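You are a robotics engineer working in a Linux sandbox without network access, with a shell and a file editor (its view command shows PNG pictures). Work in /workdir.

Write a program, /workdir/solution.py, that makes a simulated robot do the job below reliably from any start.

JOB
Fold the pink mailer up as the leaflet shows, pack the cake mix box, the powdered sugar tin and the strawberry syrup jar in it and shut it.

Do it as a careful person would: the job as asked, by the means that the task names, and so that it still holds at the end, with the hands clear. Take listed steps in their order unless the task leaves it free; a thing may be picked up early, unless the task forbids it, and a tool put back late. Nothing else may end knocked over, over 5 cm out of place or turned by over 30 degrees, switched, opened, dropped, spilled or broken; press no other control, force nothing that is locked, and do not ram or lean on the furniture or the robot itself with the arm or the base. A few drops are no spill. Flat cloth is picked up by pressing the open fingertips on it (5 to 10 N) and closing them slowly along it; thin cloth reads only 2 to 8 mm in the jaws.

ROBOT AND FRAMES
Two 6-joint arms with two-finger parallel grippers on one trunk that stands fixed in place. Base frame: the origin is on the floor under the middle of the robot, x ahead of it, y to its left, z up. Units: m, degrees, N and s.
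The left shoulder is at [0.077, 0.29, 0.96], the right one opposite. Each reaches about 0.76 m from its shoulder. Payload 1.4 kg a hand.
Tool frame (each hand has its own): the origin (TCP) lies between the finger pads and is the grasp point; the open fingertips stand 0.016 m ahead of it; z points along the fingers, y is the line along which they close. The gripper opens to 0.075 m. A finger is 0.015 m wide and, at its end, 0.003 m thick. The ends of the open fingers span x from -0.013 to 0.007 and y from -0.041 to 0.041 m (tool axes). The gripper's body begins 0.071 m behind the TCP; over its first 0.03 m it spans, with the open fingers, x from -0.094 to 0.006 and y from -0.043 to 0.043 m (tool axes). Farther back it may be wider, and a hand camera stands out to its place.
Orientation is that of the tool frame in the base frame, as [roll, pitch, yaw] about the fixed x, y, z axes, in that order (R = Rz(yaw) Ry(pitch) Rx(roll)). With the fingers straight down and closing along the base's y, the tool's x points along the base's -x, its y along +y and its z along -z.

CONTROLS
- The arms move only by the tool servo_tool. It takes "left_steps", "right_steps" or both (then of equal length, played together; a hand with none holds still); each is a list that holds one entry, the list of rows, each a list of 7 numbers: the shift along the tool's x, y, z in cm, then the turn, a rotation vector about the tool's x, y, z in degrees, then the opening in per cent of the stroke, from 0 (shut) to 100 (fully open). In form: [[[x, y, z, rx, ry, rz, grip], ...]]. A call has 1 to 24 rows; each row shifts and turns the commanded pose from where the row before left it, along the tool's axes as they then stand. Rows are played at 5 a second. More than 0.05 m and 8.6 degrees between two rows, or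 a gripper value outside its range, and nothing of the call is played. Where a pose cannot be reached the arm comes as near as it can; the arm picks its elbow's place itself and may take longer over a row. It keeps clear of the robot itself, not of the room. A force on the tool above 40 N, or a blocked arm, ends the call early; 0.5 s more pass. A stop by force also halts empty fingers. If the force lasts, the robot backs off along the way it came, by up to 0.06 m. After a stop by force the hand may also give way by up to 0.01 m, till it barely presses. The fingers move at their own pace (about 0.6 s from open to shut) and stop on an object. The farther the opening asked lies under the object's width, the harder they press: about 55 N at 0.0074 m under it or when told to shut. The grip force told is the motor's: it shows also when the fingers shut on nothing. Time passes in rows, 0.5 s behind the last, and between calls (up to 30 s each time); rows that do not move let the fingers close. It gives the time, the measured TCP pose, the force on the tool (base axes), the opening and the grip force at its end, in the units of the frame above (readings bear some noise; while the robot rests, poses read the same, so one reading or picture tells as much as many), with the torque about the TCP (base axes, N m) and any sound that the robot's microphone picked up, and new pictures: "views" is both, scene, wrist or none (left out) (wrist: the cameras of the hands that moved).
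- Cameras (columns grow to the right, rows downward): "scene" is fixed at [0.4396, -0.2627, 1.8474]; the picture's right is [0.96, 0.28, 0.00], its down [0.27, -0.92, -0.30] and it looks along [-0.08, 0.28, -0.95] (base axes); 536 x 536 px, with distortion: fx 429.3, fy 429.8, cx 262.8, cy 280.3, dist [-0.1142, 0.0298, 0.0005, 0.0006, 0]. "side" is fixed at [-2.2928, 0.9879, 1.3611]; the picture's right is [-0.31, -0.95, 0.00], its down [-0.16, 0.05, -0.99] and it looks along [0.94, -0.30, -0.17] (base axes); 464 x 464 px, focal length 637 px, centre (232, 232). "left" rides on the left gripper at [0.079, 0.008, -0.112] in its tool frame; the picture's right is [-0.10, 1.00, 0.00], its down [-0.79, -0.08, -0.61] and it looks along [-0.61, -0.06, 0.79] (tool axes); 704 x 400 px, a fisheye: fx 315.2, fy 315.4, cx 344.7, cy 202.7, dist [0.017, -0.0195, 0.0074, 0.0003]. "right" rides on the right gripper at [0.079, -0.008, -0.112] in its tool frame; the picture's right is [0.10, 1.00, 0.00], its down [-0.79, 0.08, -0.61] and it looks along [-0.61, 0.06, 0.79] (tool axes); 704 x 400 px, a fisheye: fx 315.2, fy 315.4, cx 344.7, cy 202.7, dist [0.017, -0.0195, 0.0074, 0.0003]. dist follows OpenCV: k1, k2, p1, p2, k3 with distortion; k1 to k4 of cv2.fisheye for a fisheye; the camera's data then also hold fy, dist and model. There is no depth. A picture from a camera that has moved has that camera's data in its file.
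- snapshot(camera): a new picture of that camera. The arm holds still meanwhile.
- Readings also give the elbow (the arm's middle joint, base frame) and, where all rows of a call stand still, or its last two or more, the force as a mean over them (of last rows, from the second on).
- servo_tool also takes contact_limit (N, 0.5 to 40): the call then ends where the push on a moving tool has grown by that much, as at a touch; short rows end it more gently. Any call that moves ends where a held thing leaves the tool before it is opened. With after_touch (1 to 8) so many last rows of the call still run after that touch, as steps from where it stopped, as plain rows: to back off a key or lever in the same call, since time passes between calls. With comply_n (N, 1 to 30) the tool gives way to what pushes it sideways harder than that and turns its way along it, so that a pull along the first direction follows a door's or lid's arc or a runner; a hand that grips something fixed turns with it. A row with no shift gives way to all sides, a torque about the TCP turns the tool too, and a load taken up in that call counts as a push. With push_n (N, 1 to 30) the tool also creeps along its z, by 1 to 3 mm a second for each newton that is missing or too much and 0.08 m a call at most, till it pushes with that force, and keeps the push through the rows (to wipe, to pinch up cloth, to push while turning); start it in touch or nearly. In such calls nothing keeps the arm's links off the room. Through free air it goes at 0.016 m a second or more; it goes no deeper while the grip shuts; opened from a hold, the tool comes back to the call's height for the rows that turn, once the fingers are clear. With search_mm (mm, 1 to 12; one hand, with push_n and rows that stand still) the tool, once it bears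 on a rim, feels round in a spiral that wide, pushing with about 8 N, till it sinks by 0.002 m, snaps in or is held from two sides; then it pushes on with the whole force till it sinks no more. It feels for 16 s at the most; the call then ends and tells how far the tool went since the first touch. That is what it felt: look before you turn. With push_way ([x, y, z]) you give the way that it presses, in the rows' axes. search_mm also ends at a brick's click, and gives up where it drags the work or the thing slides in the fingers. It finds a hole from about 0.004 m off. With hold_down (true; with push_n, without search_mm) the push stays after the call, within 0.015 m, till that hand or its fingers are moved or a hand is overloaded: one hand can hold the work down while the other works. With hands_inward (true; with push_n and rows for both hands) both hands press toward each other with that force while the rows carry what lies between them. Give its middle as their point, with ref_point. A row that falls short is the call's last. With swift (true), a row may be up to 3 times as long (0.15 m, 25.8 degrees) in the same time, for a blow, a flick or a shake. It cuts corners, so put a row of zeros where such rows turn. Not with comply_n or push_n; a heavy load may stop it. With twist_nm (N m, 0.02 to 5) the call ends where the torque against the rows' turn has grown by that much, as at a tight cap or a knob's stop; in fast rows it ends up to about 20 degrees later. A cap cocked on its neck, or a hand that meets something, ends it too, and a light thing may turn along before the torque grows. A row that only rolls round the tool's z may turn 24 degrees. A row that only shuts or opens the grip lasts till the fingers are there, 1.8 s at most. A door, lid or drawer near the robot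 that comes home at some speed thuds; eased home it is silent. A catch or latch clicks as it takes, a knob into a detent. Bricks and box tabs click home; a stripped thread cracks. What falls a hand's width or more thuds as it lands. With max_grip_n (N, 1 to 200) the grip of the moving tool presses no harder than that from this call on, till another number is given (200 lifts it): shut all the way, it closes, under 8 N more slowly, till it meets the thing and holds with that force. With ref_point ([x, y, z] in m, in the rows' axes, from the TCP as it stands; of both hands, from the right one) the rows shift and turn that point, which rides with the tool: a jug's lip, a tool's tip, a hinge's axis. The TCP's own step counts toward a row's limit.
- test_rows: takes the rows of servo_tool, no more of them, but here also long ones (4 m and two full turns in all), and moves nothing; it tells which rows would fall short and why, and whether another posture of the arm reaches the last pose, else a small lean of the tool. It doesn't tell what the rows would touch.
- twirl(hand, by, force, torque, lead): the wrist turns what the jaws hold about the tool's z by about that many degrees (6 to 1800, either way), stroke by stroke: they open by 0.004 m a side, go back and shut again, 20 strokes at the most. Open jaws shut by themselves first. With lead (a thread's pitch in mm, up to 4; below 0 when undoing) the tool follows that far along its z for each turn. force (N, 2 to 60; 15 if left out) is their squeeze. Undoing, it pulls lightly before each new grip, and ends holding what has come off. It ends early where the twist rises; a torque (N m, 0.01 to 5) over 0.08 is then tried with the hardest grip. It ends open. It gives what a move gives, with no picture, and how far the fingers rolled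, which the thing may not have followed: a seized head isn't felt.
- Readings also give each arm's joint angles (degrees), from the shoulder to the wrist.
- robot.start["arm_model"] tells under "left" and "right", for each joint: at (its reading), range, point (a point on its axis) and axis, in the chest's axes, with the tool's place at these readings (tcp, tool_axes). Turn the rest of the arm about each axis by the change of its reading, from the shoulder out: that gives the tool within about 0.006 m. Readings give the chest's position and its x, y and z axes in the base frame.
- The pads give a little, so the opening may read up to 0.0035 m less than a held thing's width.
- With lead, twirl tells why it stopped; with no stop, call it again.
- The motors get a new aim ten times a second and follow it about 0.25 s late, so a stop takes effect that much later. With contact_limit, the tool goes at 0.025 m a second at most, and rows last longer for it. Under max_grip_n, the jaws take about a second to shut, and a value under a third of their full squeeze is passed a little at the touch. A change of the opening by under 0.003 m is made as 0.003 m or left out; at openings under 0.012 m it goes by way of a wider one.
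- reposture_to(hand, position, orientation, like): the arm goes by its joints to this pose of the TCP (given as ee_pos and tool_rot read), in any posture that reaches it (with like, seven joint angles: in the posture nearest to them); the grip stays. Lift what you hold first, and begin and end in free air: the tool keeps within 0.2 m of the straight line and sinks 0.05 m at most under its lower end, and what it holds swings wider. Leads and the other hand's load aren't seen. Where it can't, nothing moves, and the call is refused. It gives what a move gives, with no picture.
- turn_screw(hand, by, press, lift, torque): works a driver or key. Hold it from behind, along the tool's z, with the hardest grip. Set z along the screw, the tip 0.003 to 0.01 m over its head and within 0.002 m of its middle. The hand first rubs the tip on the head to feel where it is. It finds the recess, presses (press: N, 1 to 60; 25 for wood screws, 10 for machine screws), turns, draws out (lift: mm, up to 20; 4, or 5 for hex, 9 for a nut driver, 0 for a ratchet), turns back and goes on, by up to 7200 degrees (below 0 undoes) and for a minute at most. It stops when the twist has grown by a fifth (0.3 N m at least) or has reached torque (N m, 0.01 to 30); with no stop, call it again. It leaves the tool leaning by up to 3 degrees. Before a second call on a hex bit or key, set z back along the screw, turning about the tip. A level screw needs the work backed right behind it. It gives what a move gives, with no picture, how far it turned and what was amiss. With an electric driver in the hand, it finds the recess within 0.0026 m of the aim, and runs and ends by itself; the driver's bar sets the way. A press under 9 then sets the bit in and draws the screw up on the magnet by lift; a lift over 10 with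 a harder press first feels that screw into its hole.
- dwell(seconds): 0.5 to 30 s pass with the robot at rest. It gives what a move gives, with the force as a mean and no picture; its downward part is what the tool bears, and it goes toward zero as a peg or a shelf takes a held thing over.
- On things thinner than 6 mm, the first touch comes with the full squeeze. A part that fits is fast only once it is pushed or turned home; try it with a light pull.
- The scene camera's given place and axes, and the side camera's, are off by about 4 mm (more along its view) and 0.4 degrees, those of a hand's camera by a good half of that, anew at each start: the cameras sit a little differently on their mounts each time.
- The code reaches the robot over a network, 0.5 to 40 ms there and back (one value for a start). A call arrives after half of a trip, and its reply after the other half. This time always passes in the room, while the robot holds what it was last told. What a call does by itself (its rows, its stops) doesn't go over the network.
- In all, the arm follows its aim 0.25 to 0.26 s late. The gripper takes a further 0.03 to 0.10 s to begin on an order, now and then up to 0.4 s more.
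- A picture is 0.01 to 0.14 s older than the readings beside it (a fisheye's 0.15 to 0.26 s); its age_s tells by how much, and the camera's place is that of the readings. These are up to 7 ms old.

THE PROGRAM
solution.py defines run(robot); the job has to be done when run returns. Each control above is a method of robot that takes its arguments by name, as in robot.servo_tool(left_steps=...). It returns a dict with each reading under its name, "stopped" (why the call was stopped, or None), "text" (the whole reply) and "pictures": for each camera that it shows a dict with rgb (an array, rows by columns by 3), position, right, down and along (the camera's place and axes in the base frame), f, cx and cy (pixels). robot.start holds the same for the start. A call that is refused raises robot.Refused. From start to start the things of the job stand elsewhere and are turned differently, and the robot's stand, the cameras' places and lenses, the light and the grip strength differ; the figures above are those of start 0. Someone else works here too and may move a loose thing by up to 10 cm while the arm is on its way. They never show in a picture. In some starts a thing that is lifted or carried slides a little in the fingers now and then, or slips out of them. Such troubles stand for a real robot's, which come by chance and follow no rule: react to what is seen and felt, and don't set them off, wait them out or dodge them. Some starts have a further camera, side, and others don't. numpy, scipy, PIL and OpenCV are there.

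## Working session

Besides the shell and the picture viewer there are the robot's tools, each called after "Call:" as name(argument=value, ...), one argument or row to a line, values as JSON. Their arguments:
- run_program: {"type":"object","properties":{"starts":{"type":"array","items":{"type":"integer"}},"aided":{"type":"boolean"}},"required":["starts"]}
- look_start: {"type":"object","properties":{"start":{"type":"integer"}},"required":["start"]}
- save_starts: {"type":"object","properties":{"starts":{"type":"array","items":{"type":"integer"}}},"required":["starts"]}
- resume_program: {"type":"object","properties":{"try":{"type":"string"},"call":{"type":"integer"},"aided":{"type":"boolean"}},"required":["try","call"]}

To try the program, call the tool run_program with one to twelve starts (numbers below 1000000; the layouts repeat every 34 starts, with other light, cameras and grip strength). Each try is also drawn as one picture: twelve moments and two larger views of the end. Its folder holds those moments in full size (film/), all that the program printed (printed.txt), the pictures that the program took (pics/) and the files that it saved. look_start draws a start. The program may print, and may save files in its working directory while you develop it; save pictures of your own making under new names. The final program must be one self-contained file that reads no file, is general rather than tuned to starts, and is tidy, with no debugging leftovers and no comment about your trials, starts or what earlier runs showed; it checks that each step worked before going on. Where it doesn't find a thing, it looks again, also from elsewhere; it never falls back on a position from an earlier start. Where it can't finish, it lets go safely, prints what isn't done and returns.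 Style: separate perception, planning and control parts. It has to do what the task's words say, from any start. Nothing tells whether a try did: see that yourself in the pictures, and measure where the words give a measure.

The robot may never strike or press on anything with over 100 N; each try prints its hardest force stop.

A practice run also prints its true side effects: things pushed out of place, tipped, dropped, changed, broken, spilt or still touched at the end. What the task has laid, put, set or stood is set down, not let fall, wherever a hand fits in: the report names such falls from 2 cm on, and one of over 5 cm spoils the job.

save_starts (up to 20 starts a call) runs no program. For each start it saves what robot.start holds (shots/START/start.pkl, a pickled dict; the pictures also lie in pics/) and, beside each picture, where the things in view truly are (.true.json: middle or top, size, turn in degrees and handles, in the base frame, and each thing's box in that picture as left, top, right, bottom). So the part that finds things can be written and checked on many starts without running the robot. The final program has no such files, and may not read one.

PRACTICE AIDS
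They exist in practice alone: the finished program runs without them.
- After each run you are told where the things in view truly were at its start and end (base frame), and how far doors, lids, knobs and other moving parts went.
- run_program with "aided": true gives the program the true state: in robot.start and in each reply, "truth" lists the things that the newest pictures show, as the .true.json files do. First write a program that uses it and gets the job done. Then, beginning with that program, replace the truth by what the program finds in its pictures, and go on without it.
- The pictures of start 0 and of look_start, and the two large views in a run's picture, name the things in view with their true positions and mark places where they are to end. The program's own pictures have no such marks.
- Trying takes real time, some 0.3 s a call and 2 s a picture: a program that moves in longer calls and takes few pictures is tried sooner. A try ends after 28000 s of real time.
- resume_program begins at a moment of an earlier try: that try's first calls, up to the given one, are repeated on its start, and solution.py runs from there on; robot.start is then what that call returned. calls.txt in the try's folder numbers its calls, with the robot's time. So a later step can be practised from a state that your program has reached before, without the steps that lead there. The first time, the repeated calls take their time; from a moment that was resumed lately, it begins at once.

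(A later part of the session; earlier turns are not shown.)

```bash
cd /workdir && grep -n "PALM" src/*.py && cat solution.py && wc -l src/*.py && cat /tmp/ts.py
```

```text
src/b_robot.py:119:PALM = np.array([(x, y, z) for x in np.linspace(-94, 5, 9) for y in np.linspace(-1, 1, 9) for z in (-62, -88)])
src/b_robot.py:125:    palm = PALM * (1, 55, 1)
src/f1_steps.py:9:PALM = np.array([6., 0, -71])      # where the gripper's body meets a rim, in the tool frame
src/f1_steps.py:256:    w.pose = w.pose @ about(rx(-cant * side * np.sign(w.pose[:3, 1] @ mailer.pose[:3, 0])), PALM)
src/f1_steps.py:257:    return w.pressing(mailer.pose, (0.65 * side * cant, 0, -press), PALM) if press else w
import os; os.environ['OMP_NUM_THREADS']=os.environ['OPENBLAS_NUM_THREADS']='1'
import sys; sys.path.insert(0,'/workdir/dev')
from x2 import *
def run(robot): X(robot,'079_start24',705).play()
   116 src/a_geometry.py
   127 src/b_robot.py
   125 src/c_mailer.py
   462 src/d_perception.py
    83 src/e_eyes.py
   258 src/f0_planning.py
   516 src/f1_steps.py
   177 src/g_stands.py
   265 src/i_control.py
   447 src/j_moves.py
   230 src/k_job.py
  2806 total
import sys; sys.path[:0]=['/workdir/dev','/workdir/tools']
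from blk import *
for d in sorted(glob.glob('/workdir/runs/079*'))+glob.glob('/workdir/runs/070*'):
    fs=sorted(glob.glob(d+'/v_*.pkl'))[:18]; L=[load_view(f) for f in fs]; tr,m=L[-1][1:]; things=L[-1][0].things
    for n in (8,18):
        vs=[l[0] for l in L[:n]]; tr=L[min(n,17)][1]
        for v in vs: v.arm.errors=tr.state[Tracker.ERRORS[v.arm.hand]]
        M=tr.mailer(); t0=time.time(); o=[]
        for b,vv,reach,spin in ((LEAFLET.at(M.pose@shift(y=450)),[v.without(M) for v in vs],320,55),(BOARD.at(BOARD.pose),vs,400,90)):
            r=sorted([find_block(b,v,reach,spin,tr.random) for v in vv],key=lambda f:-f[1]); t=[t for k,t in things.items() if b.name in k and 'centre' in t]
            o.append(b.name[:3]+' '+' '.join('%.2f%s'%(q,vec(place_of(m.pose@inverse(M.pose)@x.pose))) for x,q in r[:3])+(' T'+vec([*np.array(t[0]['centre'][:2])*1000,t[0]['yaw']]) if t else ''))
        print(d[-7:],n,*o,'%.0fs'%(time.time()-t0))
```

```bash
cd /workdir && sed -i 's/\bPALM\b/HEEL/g' src/f1_steps.py && grep -n "HEEL" src/*.py && tools/exp "stop=99,probe=1" && cat solution.py && cat tools/exp tools/build.py && cat dev/lab.py && nproc && (timeout 400 python3 /tmp/ts.py 2>&1 | cut -c1-330)
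```

```text
src/f1_steps.py:9:HEEL = np.array([6., 0, -71])      # where the gripper's body meets a rim, in the tool frame
src/f1_steps.py:256:    w.pose = w.pose @ about(rx(-cant * side * np.sign(w.pose[:3, 1] @ mailer.pose[:3, 0])), HEEL)
src/f1_steps.py:257:    return w.pressing(mailer.pose, (0.65 * side * cant, 0, -press), HEEL) if press else w
import os; os.environ['OMP_NUM_THREADS']=os.environ['OPENBLAS_NUM_THREADS']='1'
import sys; sys.path.insert(0,'/workdir/dev')
from lab import *
def run(robot): Lab(robot,stop=99,probe=1).play()
#!/bin/bash
# exp "ARGS of Lab" : writes a dev solution.py
cat > /workdir/solution.py <<F
import os; os.environ['OMP_NUM_THREADS']=os.environ['OPENBLAS_NUM_THREADS']='1'
import sys; sys.path.insert(0,'/workdir/dev')
from lab import *
def run(robot): Lab(robot,$1).play()
F
import glob,sys
src='\n\n'.join(open(f).read() for f in sorted(glob.glob('/workdir/src/*.py')))
open('/workdir/dev/sol.py','w').write(src)
if len(sys.argv)>1: open('/workdir/solution.py','w').write(src)
import sys,os,pickle,glob,time,traceback
sys.path[:0]=['/workdir/dev','/workdir/tools']
for f in sorted(glob.glob('/workdir/src/*.py')): exec(compile(open(f).read(),f,'exec'))
from PIL import Image
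np.set_printoptions(precision=1,suppress=True,linewidth=190)
TN={'front wall':'front','back wall':'back','lid':'lid','front flap':'flap','flap':'flap','lid flap':'flap','tuck flap':'flap'}
for s_,n_ in((1,'right'),(-1,'left')):
    for a_,b_ in(('front ear',)*2,('back ear',)*2,('outer wall','outer'),('wall top','rim'),('inner wall','inner'),('lid wing','wing'),('wing','wing')): TN[n_+' '+a_]=(b_,s_)
def vec(v): return '('+','.join('%.0f'%x for x in v).replace('-0','0')+')'
def short(n): return n[:2] if isinstance(n,str) else 'lr'[n[1]>0]+'.'+''.join(w[:2] for w in n[0].split())
def true_mailer(things,old=None):
    T={t['name'].replace('pink mailer ',''):t for t in things}; ang=dict(old.angles) if old else {}
    for k,t in T.items():
        if 'now' in t: ang[TN[k]]=t['now']
    A=[];B=[]
    for k,v in{'front wall':(0,-66.5),'back wall':(0,66.5),'right outer wall':(108.2,0),'left outer wall':(-108.2,0),'pink mailer':(0,0)}.items():
        if k in T: A.append(v); B.append(np.array(T[k].get('pivot',T[k]['centre'])[:2])*1000)
    if len(A)<2: return Mailer(old.pose,ang) if old else None
    A=np.array(A);B=np.array(B);a=A-A.mean(0);b=B-B.mean(0)
    th=np.degrees(np.arctan2((a[:,0]*b[:,1]-a[:,1]*b[:,0]).sum(),(a*b).sum()))
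    return Mailer(frame(rz(th),[*(B.mean(0)-rz(th)[:2,:2]@A.mean(0)),740]),ang)
def describe(m): return 'M(%.0f,%.0f,%.1f) '%(*m.pose[:2,3],heading(m.pose))+' '.join('%s=%.0f'%(short(k),v) for k,v in m.angles.items() if abs(v)>1.5)
class Tap:
    """wraps robot: keeps truth, numbers calls, saves pictures with state"""
    def __init__(s,robot): s.r=robot; s.start=robot.start; s.Refused=robot.Refused; s.m=None; s.n=s.m_n=0; s.things={}; s.rig=None; s.note(robot.start)
    def note(s,r):
        if 't' in r: s.last=r
        if r.get('truth'):
            s.m=true_mailer(r['truth'],s.m); s.things.update({t['name']:t for t in r['truth']})
    def __getattr__(s,k):
        def f(**a):
            r=getattr(s.r,k)(**a); s.n+=1; s.m_n=s.n if k=='servo_tool' else s.m_n; s.note(r) if k!='test_rows' else 0
            if k=='test_rows' and 'row ' in r['text'][6:] and 'short' in r['text']: print('!?',s.last['t'],*[l[:1]+' '+l[l.find('(row'):][:85] for l in r['text'].split('\n') if 'short' in l])
            if k!='test_rows':
                if r['stopped'] or 'short' in r['text']: print('!!',r['t'],(r['stopped'] or '').split(';')[0][11:],*[l[-75:] for l in r['text'].split('\n') if 'short' in l])
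                for l in r['text'].split('\n'):
                    if any(k in l.lower() for k in('sound','hear','click','thud','microph')): print('    %.1f'%r['t'],l)
            return r
        return f
class LabEyes(Eyes):
    def view(s,hand,picture=None):
        picture=picture or s.rig.picture(hand); v=Eyes.view(s,hand,picture); s.count=getattr(s,'count',0)+1; v.tag='%03d%s'%(s.count,hand[0]); t=s.rig.robot
        pickle.dump((picture,s.rig.arms,hand,s.greys[hand],s.tracker.state,s.tracker.cov,t.m,t.things,s.planner.blocks),open('v_%s.pkl'%v.tag,'wb')); return v
    def tell(s,tag,views,ok,before):
        m,t=s.planner.mailer,s.rig.robot.m; o=[]; c=place_of(m.pose)-before
        sup=[(v.tag,*s.tracker.support([v])) for v in views]; o+=['%s:%d/%d'%x for x in sup if not ok or x[1]<.8*x[2] or x[2]<40]
        if np.abs(c*(1,1,2)).max()>7: o.append('c'+vec(c))
        if t:
            d=place_of(m.pose)-place_of(t.pose)
            if np.abs((d-getattr(s,'d',99))*(1,1,2)).max()>4: s.d=d; o.append('d'+vec(d))
            e={n:m.angle(n)-t.angle(n) for n in NAMES[1:]}
            for k in SIDES: e['inner',k]+=e.pop(('rim',k))
            o+=['%s%+.0f'%(short(n),x) for n,x in e.items() if abs(x)>2.5+2*(kind(n)=='inner')]
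        news=s.job.news(None if t else m)
        if o or news or not ok: print('  ',views[0].tag[:3],'' if ok else 'FAILED',*o,'|',news)
    def follow(s,views,loose=()):
        b=place_of(s.planner.mailer.pose); ok=Eyes.follow(s,views,loose); s.tell('look',views,ok,b); return ok
    def discover(s,views):
        b=place_of(s.planner.mailer.pose); ok=Eyes.discover(s,views); s.tell('discover',views,ok,b); return ok
    def find(s,block,views,reach,spin):
        b=place_of(block.pose); q=Eyes.find(s,block,views,reach,spin); t=[t for n,t in s.rig.robot.things.items() if block.name in n.split() and 'centre' in t]
        print('   find',block.name,views[-1].tag,'%.2f'%q,vec(place_of(block.pose)),*['d'+vec(block.pose[:2,3]-1000*np.array(t['centre'][:2])) for t in t[:1]]); return q
class Lab(Job):
    def __init__(s,robot,run=None,call=0,stop=99,probe=True):
        sys.stdout=open('log.txt','w',buffering=1); s.robot=Tap(robot); s.stop,s.probe,s.seen,s.first,s.clock=stop,probe,[],0,time.process_time()
        Job.__init__(s,Rig(s.robot)); s.eyes=LabEyes(s.rig,s.planner); s.eyes.job=s; s.rig.trace=lambda h,x: s.note('  x'+vec(x),s.mailer.pose,h,truth=s.probe>1)
        if run:
            t=robot.start['t']; f=min(glob.glob('/workdir/runs/%s*/st_*.pkl'%run),key=lambda f:abs(float(f.split('st_')[-1][:-4])-t))
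            arms,s.robot.m,s.robot.n,s.robot.things,s.eyes.tracker,s.eyes.greys,s.eyes.count,pl,s.first,more=pickle.load(open(f,'rb')); print('resume',t,f[-13:],'step',s.first)
            s.robot.n=s.robot.m_n=call or s.robot.n; s.eyes.tracker.locked=getattr(s.eyes.tracker,'locked',set()); s.arms.update(arms); vars(s.planner).update(pl); vars(s).update(more); s.eyes.publish()
    def save(s):
        pickle.dump((s.arms,s.robot.m,s.robot.m_n,s.robot.things,s.eyes.tracker,s.eyes.greys,getattr(s.eyes,'count',0),{k:v for k,v in vars(s.planner).items() if k!='arms'},s.k,
                     {k:v for k,v in vars(s).items() if k in('home',)}),open('st_%.1f.pkl'%s.robot.last['t'],'wb'))
    def begin(s,k,step,args):
        s.k=k; s.save(); print('== %d %s%s t=%.0f call %d cpu %.0f'%(k,step.__name__,args,s.robot.last['t'],s.robot.m_n,time.process_time()-s.clock))
        if k>=s.stop: raise SystemExit
    def attempt(s,move,*a):
        s.save(); print(' -%d'%s.robot.m_n,end=''); return Job.attempt(s,move,*a)
    def play(s):
        try: s.work(s.first)
        except SystemExit: pass
        except Exception: print(traceback.format_exc()[-900:])
        print('END t=%.0f'%s.robot.last['t'],describe(s.robot.m) if s.robot.m else '')
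    def news(s,m=None):
        m=m or s.robot.m; o=[]; seen=s.seen=s.seen or {'p':0}
        if np.abs((place_of(m.pose)-seen['p'])*(1,1,2)).max()>3.5: seen['p']=place_of(m.pose); o.append('M'+vec(seen['p']))
        for n in NAMES[1:]:
            if abs(m.angle(n)-seen.get(n,0))>1.6: seen[n]=m.angle(n); o.append('%s=%.0f'%(short(n),seen[n]))
        return ' '.join(o)
    def note(s,tag,*a,truth=0):
        if not a or isinstance(a[0],Way): return print(' ',tag,' || '.join(show(s.planner,w) for w in a))
        if truth and s.probe and s.robot.m: s.robot.snapshot(camera='scene')
        if s.probe>2: print('pic',s.robot.n+1); s.robot.snapshot(camera=a[1])
        F,o=a[0],''
        for h in a[1:]:
            r=s.arms[h]; o+=' %s e%s F%s w%.0f'%(h[0].upper(),vec(-r.miss()@F[:3,:3]),vec(r.force@F[:3,:3]),r.width)
        print('    ',tag,o,'|',s.news() if s.robot.m else '',*(['%.1f/%.1f/%.1f'%(s.robot.m.angle(('outer',k)),s.robot.m.angle(('rim',k)),sum(s.robot.m.angle((n,k)) for n in('outer','rim','inner'))) for k in [SIDES[HANDS.index(a[1])]*-1]] if truth>1 and s.robot.m else []))
def load_view(f):
    pic,arms,hand,greys,state,cov,m,things,blocks=pickle.load(open(f,'rb')); tr=Tracker(); tr.state,tr.cov=state,cov
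    v=View(pic,arms[hand],arms[OTHER[hand]],np.median(greys,axis=0) if len(greys)>4 else None); v.pic=pic; v.things=things; v.blocks=blocks; return v,tr,m
def guarded(f):
    def run(robot):
        try: f(robot)
        except Exception: print(traceback.format_exc()[-700:])
    return run
def fake(x,y,yaw,angles={}):
    arms={}
    for h in HANDS:
        T=PARKED[h].pose; arms[h]=Arm(h,{h+'_tool_rot':Rotation.from_matrix(T[:3,:3]).as_euler('xyz',degrees=True),h+'_ee_pos':T[:3,3]/1000,h+'_force':[0,0,0],h+'_gripper_width':0})
    p=Planner(arms); p.mailer=Mailer(frame(rz(yaw),(x,y,740)),dict(angles)); return p
def show(p,w):
    T=inverse(p.mailer.pose)@w.pose; z=-T[:3,2]; t=np.degrees(np.arccos(z[2])); return '%s cam%.0f lean%s'%(vec(apply(T,w.at)),heading(T),vec(z[:2]/max(np.hypot(*z[:2]),1e-9)*t))
def why(p,hand,ways):
    """worst joint room, plate gap and nearest panel"""
    o=[]
    for i,w in enumerate(ways):
        st=Stance(p.arms[hand],w); q=np.degrees(p.arms[hand].joints(w.pose)[0]); m=p.mailer.bent(w.angles)
        c=st.clearance(m,p.blocks,w.touch,1); who=''
        if c<12:
            hp=hand_points(w.width); pts=np.vstack([apply(w.pose,hp),st.true[HAND_BALLS:]]); rad=np.r_[np.zeros(len(hp)),RADII[HAND_BALLS:]]; b=(1e9,'')
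            for k,(n,F) in enumerate(m.frames().items()):
                l=apply(inverse(F),pts); g=np.hypot((l[:,:2]@EDGES[k][:,:2].T+EDGES[k][:,2]).max(1).clip(0),l[:,2]-1.5)-rad
                if n in w.touch or (w.touch and F[2,2]>.99 and abs(F[2,3]-740)<10): g[:2*len(FINGER)]=1e9
                j=g.argmin(); b=min(b,(g[j],short(n)+':'+(str(hp[j].astype(int).tolist()).replace(' ','') if j<len(hp) else 'B%d'%(j-len(hp)+HAND_BALLS))))
            who='%.0f'%c+(b[1] if b[0]-3<c+.5 else 'table')
        j=np.minimum(q-np.degrees(LOW),np.degrees(HIGH)-q).argmin()
        e=('j%d=%.0f/r%.0f'%(j,q[j],st.room) if st.room<7 else 'plate%.1f'%st.ease() if st.ease()<1 else '')
        if e or who: o.append('%d[%s %s]'%(i,e,who))
    return ' '.join(o)
def why2(p,hand,ways,other):
    b=Stance(p.arms[OTHER[hand]],other); o=[]
    for i,w in enumerate(ways):
        a=Stance(p.arms[hand],w); g=np.minimum(cdist(a.read,b.read),cdist(a.true,b.true))-RADII[:,None]-RADII
        if g.min()<12: o.append('%d[%.0f %d-%d]'%(i,g.min(),*np.unravel_index(g.argmin(),g.shape)))
    return ' '.join(o)
2
_start0 8 lea 0.52(564,488,-50) 0.47(565,501,-52) 0.39(489,615,-55) boa 0.62(566,-144,-68) 0.53(565,-148,-68) 0.49(566,-147,-69) 1s
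_start0 18 lea 0.52(564,483,-60) 0.48(566,501,-52) 0.48(564,512,-50) boa 0.56(572,-152,-68) 0.55(568,-141,-68) 0.55(561,-148,-69) 2s
start15 8 lea 0.54(744,-19,-88) 0.46(736,122,-88) 0.36(741,-33,-93) boa 0.60(408,-562,-53) 0.57(414,-573,-54) 0.43(414,-573,-52) 1s
start15 18 lea 0.55(752,-8,-83) 0.54(743,-25,-91) 0.52(767,-16,-88) boa 0.53(405,-563,-52) 0.51(414,-572,-53) 0.49(372,-517,-52) 2s
start23 8 lea 0.61(768,358,-51) 0.43(678,464,-49) 0.36(742,348,-45) boa 0.56(716,-222,-31) 0.52(709,-218,-31) 0.45(716,-223,-31) 1s
start23 18 lea 0.63(770,363,-46) 0.47(773,367,-43) 0.42(766,369,-49) boa 0.56(702,-228,-31) 0.56(704,-217,-30) 0.49(700,-224,-31) 2s
start24 8 lea 0.61(617,417,-44) 0.51(619,422,-57) 0.44(615,440,-42) boa 0.61(674,-211,-16) 0.61(677,-208,-15) 0.60(665,-210,-16) 1s
start24 18 lea 0.60(614,417,-46) 0.52(606,435,-41) 0.50(613,429,-50) boa 0.62(666,-202,-15) 0.59(665,-209,-15) 0.58(673,-210,-16) 2s
start30 8 lea 0.57(706,375,-40) 0.49(692,357,-50) 0.38(709,384,-43) boa 0.55(654,-221,-76) 0.55(657,-236,-76) 0.52(650,-223,106) 1s
start30 18 lea 0.58(702,385,-41) 0.57(703,378,-49) 0.48(695,364,-47) boa 0.60(653,-223,-73) 0.55(659,-237,-75) 0.55(655,-222,104) 2s
_start9 8 lea 0.55(592,490,-48) 0.43(582,513,-38) 0.30(587,490,-43) boa 0.52(652,-29,53) 0.47(660,-13,54) 0.38(656,-17,53) 1s
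_start9 18 lea 0.55(587,478,-55) 0.47(588,508,-41) 0.45(487,590,-44) boa 0.60(649,-28,53) 0.56(646,-29,53) 0.49(649,-17,51) 2s
start16 8 lea 0.63(667,466,-52) 0.48(671,463,-52) 0.42(769,368,-42) boa 0.58(600,-188,-38) 0.56(611,-187,-37) 0.51(600,-178,-38) 1s
start16 18 lea 0.61(659,457,-40) 0.57(665,462,-39) 0.56(671,471,-42) boa 0.58(598,-191,-38) 0.56(606,-190,-39) 0.55(599,-183,-37) 2s
```

```bash
cd /workdir && cat src/k_job.py src/e_eyes.py
```

```text
# ---------------------------------------------------------------------------------------------
# The job
# ---------------------------------------------------------------------------------------------

class Job(Hands):
    """The steps of the job. Each is checked by a look, and tried again if it did not work."""

    def steps(self):
        return ([('finding the things', self.get_bearings)] +
                [('creasing a side', self.fold, ('inner', side)) for side in SIDES] +
                [('raising the front wall', self.fold, 'front')] +
                [(f'folding a {ear} in', self.fold, (ear, side)) for ear in ('back ear', 'front ear') for side in SIDES] +
                [('raising the back wall', self.raise_back)] +
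                [('rolling a side in', self.lock_side)] * len(SIDES) +
                [('packing the goods', self.pack)] * len(GOODS) +
                [('folding a wing', self.fold, ('wing', side)) for side in SIDES] +
                [('shutting the lid', self.close), ('putting the board back', self.put_board_back)])

    def work(self, first=0):
        steps = self.steps()
        for k, (_, step, *args) in list(enumerate(steps))[first:]:
            self.made, self.shunned = [], []
            self.begin(k, step, args)  # dev
            try:
                step(*args)
            except Trouble as trouble:
                print(f'Stopped: {trouble}. Not done:', ', '.join(dict.fromkeys(name for name, *_ in steps[k:])))
                break
        self.clear_away()

    def clear_away(self):
        self.withdraw(HANDS)
        try:
            self.go({hand: replace(PARKED[hand], width=OPEN) for hand in HANDS})
        except Trouble as trouble:
            print(f'The arms stay where they are: {trouble}')

    def attempt(self, move, *args):
        """Makes a move, in another way if this step has made it before; if it breaks off, the hands withdraw."""
        Option.whim = 0 if move == self.drag else min(0.12 * self.made.count(move), 0.36)
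        self.made.append(move)
        try:
            return move(*args)
        except Trouble as trouble:
            print(f'A move broke off: {trouble}')
            self.shunned += [place_of(self.mailer.pose)] * isinstance(trouble, Barred)
            self.withdraw()
        finally:
            Option.whim = 0
            self.eyes.pushed(6, 2.5, 1)

    def get_bearings(self):
        """Looks round from high up, and then at the blank from many sides, which shows the arms' errors."""
        views = [self.eyes.view(hand, self.rig.robot.start['pictures'][hand]) for hand in HANDS]
        seen = self.eyes.discover(views)
        for toward, pitch in ((0, 15), (45, 20), (-45, 20)):
            R = rz(toward) @ ry(-pitch) @ DOWN
            self.go({hand: Way(frame(R, (310, 220 * side + toward, 990)), OPEN) for hand, side in zip(HANDS, SIDES)})
            views += [self.eyes.view(hand) for hand in HANDS]
            seen = (seen and self.eyes.follow(views[-2:])) or self.eyes.discover(views[-2:])
        self.survey() if seen else self.sweep_for_blank()
        self.eyes.take_stock(views)
        for swing, pitch, roll, far in ((30, -10, 12, 290), (-35, 15, -15, 270), (-15, -15, 17, 250), (45, 20, -8, 270)):
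            views += self.watch(self.mailer.pose[:3, 3], spread=80, swing=swing, pitch=pitch, roll=roll, far=far)
            self.eyes.follow(views[-2:])
        self.eyes.tracker.anchor()
        self.eyes.take_stock(views)
        for target in ((600, -200), (650, 300), (450, -450), (700, 0)):
            if 'board' not in [block.name for block in self.planner.blocks]:
                views += self.watch(np.array([*target, TABLE]), pitch=20, far=420)
                self.eyes.take_stock(views)
        self.view_board(40)
        self.eyes.mark_table()
        self.home = self.planner.block('board').pose

    def sweep_for_blank(self):
        for target in product((330, 480), (0, 200, -200)):
            if self.eyes.discover(self.watch(np.array([*target, TABLE]), far=450)):
                return
        raise Trouble('the mailer is not to be seen')

    def stand(self, stage):
        """Slides the mailer to where the arms can do a stage of the job, with the board out of its way."""
        target = choose_stand(self.planner, stage, self.shunned)
        if target is None:
            return
        enough = stage_value(self.planner.supposing(mailer=replace(self.mailer, pose=target)), stage, self.planner.floor) - 0.1
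        slide, misses = self.carry if self.eyes.tracker.locked else self.drag, [np.inf] * 2
        for _ in range(8):
            miss = max(np.divide(apart(self.mailer.pose, target), (7, 2.2)))
            if miss < 1 or miss > 0.8 * misses[-2] or (miss < 3.5 and stage_value(self.planner, stage, enough) > enough):
                return
            self.note('stand %s %s %.2f' % (stage, vec(place_of(target)), enough))  # dev
            by = clearing_shift(self.planner, target)
            if by is None:
                misses.append(miss)
                self.attempt(slide, next_stop(self.planner, target))
                self.survey()
            else:
                self.shift_board(by)

    def shift_board(self, by):
        self.attempt(self.shove, by)
        self.view_board(np.linalg.norm(by))

    def view_board(self, reach):
        """Finds the board and the goods on it anew; gives the names of the goods that are not known."""
        board = self.planner.block('board')
        elsewhere = [b.name for b in self.planner.blocks if b not in riders(self.planner)]
        views, sought = self.locate(board, reach), [good for good in GOODS if good.name not in elsewhere]
        for swing, pitch in ((30, 10), (-30, 25), (None, None)):
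            sought = self.eyes.find_goods(sought, views)
            if not sought or swing is None:
                return [good.name for good in sought]
            views = self.glance(board.pose[:3, 3], swing, pitch, 380)

    def put_board_back(self):
        for _ in range(3):
            by = (self.home - self.planner.block('board').pose)[:3, 3]
            if np.linalg.norm(by) > 25:
                self.shift_board(by)

    def fold(self, name):
        """Folds a panel till it is seen to rest far enough up."""
        stage, crush = kind(name), 23
        for _ in range(6):
            angle = self.mailer.angle(name)
            if angle >= LEAST[stage]:
                return
            self.stand('box' if stage == 'wing' else stage)
            if stage in ('wing', 'front ear'):
                self.attempt(self.wing if stage == 'wing' else self.front_ear, name[1])
            elif stage == 'inner' or angle < LIFTED:
                self.attempt(self.pinch_lift, name)
            elif stage == 'front':
                self.attempt(self.scoop, name, crush)
                crush = min(crush + 3, 30)
            else:
                self.attempt(self.scoop, name)
            self.survey(name)
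        if self.mailer.angle(name) < LEAST[stage] - 3:
            raise Trouble(f'the {stage} does not stay folded')

    def raise_back(self):
        for _ in range(3):
            if not self.planner.keeper:
                self.stand('crank')
                self.attempt(self.crank)
            if self.planner.keeper:
                self.tilt_back(87)
            self.survey('back')
            if self.planner.keeper and 85 < self.mailer.angle('back') < 89:
                return
        if not self.planner.keeper or not 83 < self.mailer.angle('back') < 91:
            raise Trouble('the back wall does not stand')

    def lock_side(self):
        """Rolls a side over its two ears till its tabs have clicked into their slots."""
        locked = [side for side in SIDES if ('outer', side) in self.eyes.tracker.locked]
        side = -locked[0] if locked else SIDES[HANDS.index(self.planner.keeper)]
        outer, rim, inner = [(name, side) for name in ('outer', 'rim', 'inner')]
        clicks = self.rig.clicks
        for _ in range(4):
            if locked and self.planner.keeper != HANDS[side < 0]:
                self.attempt(self.take_over, -side)
                self.survey(('back ear', side))
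                self.stand('box')
            rolled = self.mailer.angle(outer) > 80 and self.mailer.angle(rim) + self.mailer.angle(inner) > 160
            for last in (105, 112, 120):
                if not rolled and self.mailer.angle(('back ear', side)) < LEAST['back ear']:
                    self.attempt(self.back_ear, side, last)
                    self.survey(('back ear', side))
            self.attempt(self.reseat if rolled else self.roll, side)
            if self.rig.clicks - clicks >= 2:
                break
            self.withdraw()
            self.survey(outer, inner, outer)
        else:
            raise Trouble('the tabs of a side do not click in')
        self.eyes.tracker.lock([outer, rim, inner, ('front ear', side), ('back ear', side)])
        if locked:
            self.withdraw(HANDS)
            self.survey()

    def pack(self):
        """Packs the nearest good that is not yet in the box. One that is hard to take is first turned or brought nearer."""
        if not any(block.packed is not None for block in self.planner.blocks):
            self.view_board(30)
        loose = [self.planner.block(good.name) for good in GOODS if self.planner.block(good.name).packed is None]
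        good = min(loose, key=lambda g: min(np.linalg.norm(g.pose[:3, 3] - MOUNT[hand]) for hand in HANDS))
        self.locate(good)
        for _ in range(10):
            move, *args = packing_move(self.planner, good)
            if move == 'shift':
                self.shift_board(*args)
            else:
                self.attempt(self.nudge if move == 'turn' else self.transfer, good, *args)
            if not self.inside(good) or self.eyes.find(good, self.survey(), 15, 15) <= SURE:
                self.locate(good)
            if self.inside(good):
                good.packed = inverse(self.mailer.pose) @ good.pose
                return
        raise Trouble(f'the {good.name} could not be packed')

    def inside(self, good):
        return outside(apply(inverse(self.mailer.pose), good.corners()), EDGES[0]).max() < 4

    def locate(self, block, reach=30):
        """Finds a thing anew, from other sides and farther round if need be. Gives the views that show it."""
        for swing, pitch, far, more in ((0, 20, 300, 0), (0, 15, 380, 100), (30, 25, 400, 130), (-30, 5, 450, 220)):
            views = self.glance(block.pose[:3, 3], swing, pitch, far + block.size[0] / 3)
            if views and self.eyes.find(block, views, reach + more, 30 if block.name == 'board' else 90) > SURE:
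                if block.name != 'board' and abs((rest := self.resting(block.pose))[2, 3] - block.pose[2, 3]) > 1:
                    block.pose = rest
                    self.eyes.find(block, views, 25, 10)
                return views
        raise Trouble(f'the {block.name} is not to be seen')

    def close(self):
        for _ in range(3):
            self.stand('box')
            self.attempt(self.shut)
            self.survey('lid', 'flap')
            if self.mailer.angle('lid') > 86:
                return
        raise Trouble('the lid does not stay shut')


def run(robot):
    Job(Rig(robot)).work()
# ---------------------------------------------------------------------------------------------
# Perception: looking
# ---------------------------------------------------------------------------------------------

SURE = 0.42     # the quality from which a thing counts as found


class Eyes:
    """Takes pictures with the hands' cameras, and keeps what the arms and the planner know up to date."""

    def __init__(self, rig, planner):
        self.rig, self.planner, self.tracker = rig, planner, Tracker()
        self.greys = {hand: [] for hand in HANDS}
        self.publish()

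    def view(self, hand, picture=None):
        arms, greys = self.rig.arms, self.greys[hand]
        view = View(picture or self.rig.picture(hand), arms[hand], arms[OTHER[hand]], np.median(greys, axis=0) if len(greys) > 4 else None)
        greys += [view.grey] * (len(greys) <= 4)
        return view

    def publish(self):
        for hand, arm in self.rig.arms.items():
            arm.recalibrate(self.tracker.state[Tracker.ERRORS[hand]])
        self.planner.mailer = self.tracker.mailer()
        for block in self.planner.blocks:
            if block.packed is not None:
                block.pose = self.planner.mailer.pose @ block.packed

    def expect(self, angles, doubt):
        for name, angle in angles.items():
            self.tracker.bent(name, angle, doubt)
        self.publish()

    def pushed(self, shift_by, turn_by, bend_by=0.0, pose=None):
        self.tracker.shaken(shift_by, turn_by, bend_by, pose)
        self.publish()

    def follow(self, views, loose=()):
        """Corrects what is known of the mailer; tells whether the views show it."""
        self.tracker.shaken(0.3, 0.1, 0.1)
        seen = self.tracker.correct(views, loose)
        self.publish()
        return seen

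    def discover(self, views):
        """Seeks the flat blank anywhere in front of the robot."""
        self.tracker = Tracker()
        seen = self.tracker.correct(views, (), 350, 180)
        self.publish()
        return seen

    def find(self, block, views, reach, spin):
        """Seeks a thing round where it was; if the views show it, it is noted there. Gives the quality."""
        found, quality = max((find_block(block, view, reach, spin, self.tracker.random) for view in views), key=lambda f: f[1], default=(block, 0))
        if quality > SURE:
            block.pose = found.pose
        return quality

    def take_stock(self, views):
        """Seeks the leaflet and the board, and the goods on that."""
        mailer = self.planner.mailer
        leaflet, board = LEAFLET.at(mailer.pose @ shift(y=450)), BOARD.at(BOARD.pose)
        qualities = {leaflet: self.find(leaflet, [view.without(mailer) for view in views], 320, 55), board: self.find(board, views, 400, 90)}
        self.planner.blocks = [block for block, quality in qualities.items() if quality > SURE]
        if qualities[board] > SURE:
            self.find_goods(GOODS, views)

    def find_goods(self, goods, views):
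        """Seeks goods on the board; gives those that the views do not show."""
        board, missing = self.planner.block('board'), []
        for good in goods:
            good = good.at(board.pose @ shift(z=board.size[2]))
            if self.find(good, views, 135, 180) > SURE:
                self.planner.blocks = [b for b in self.planner.blocks if b.name != good.name] + [good]
            else:
                missing.append(good)
        return missing

    def mark_table(self):
        """Notes the part of the table that things are seen to stand on."""
        feet = [apply(self.planner.mailer.pose, RIM_POINT)] + [block.corners() for block in self.planner.blocks]
        self.planner.table = ConvexHull(np.vstack(feet)[:, :2]).equations
```

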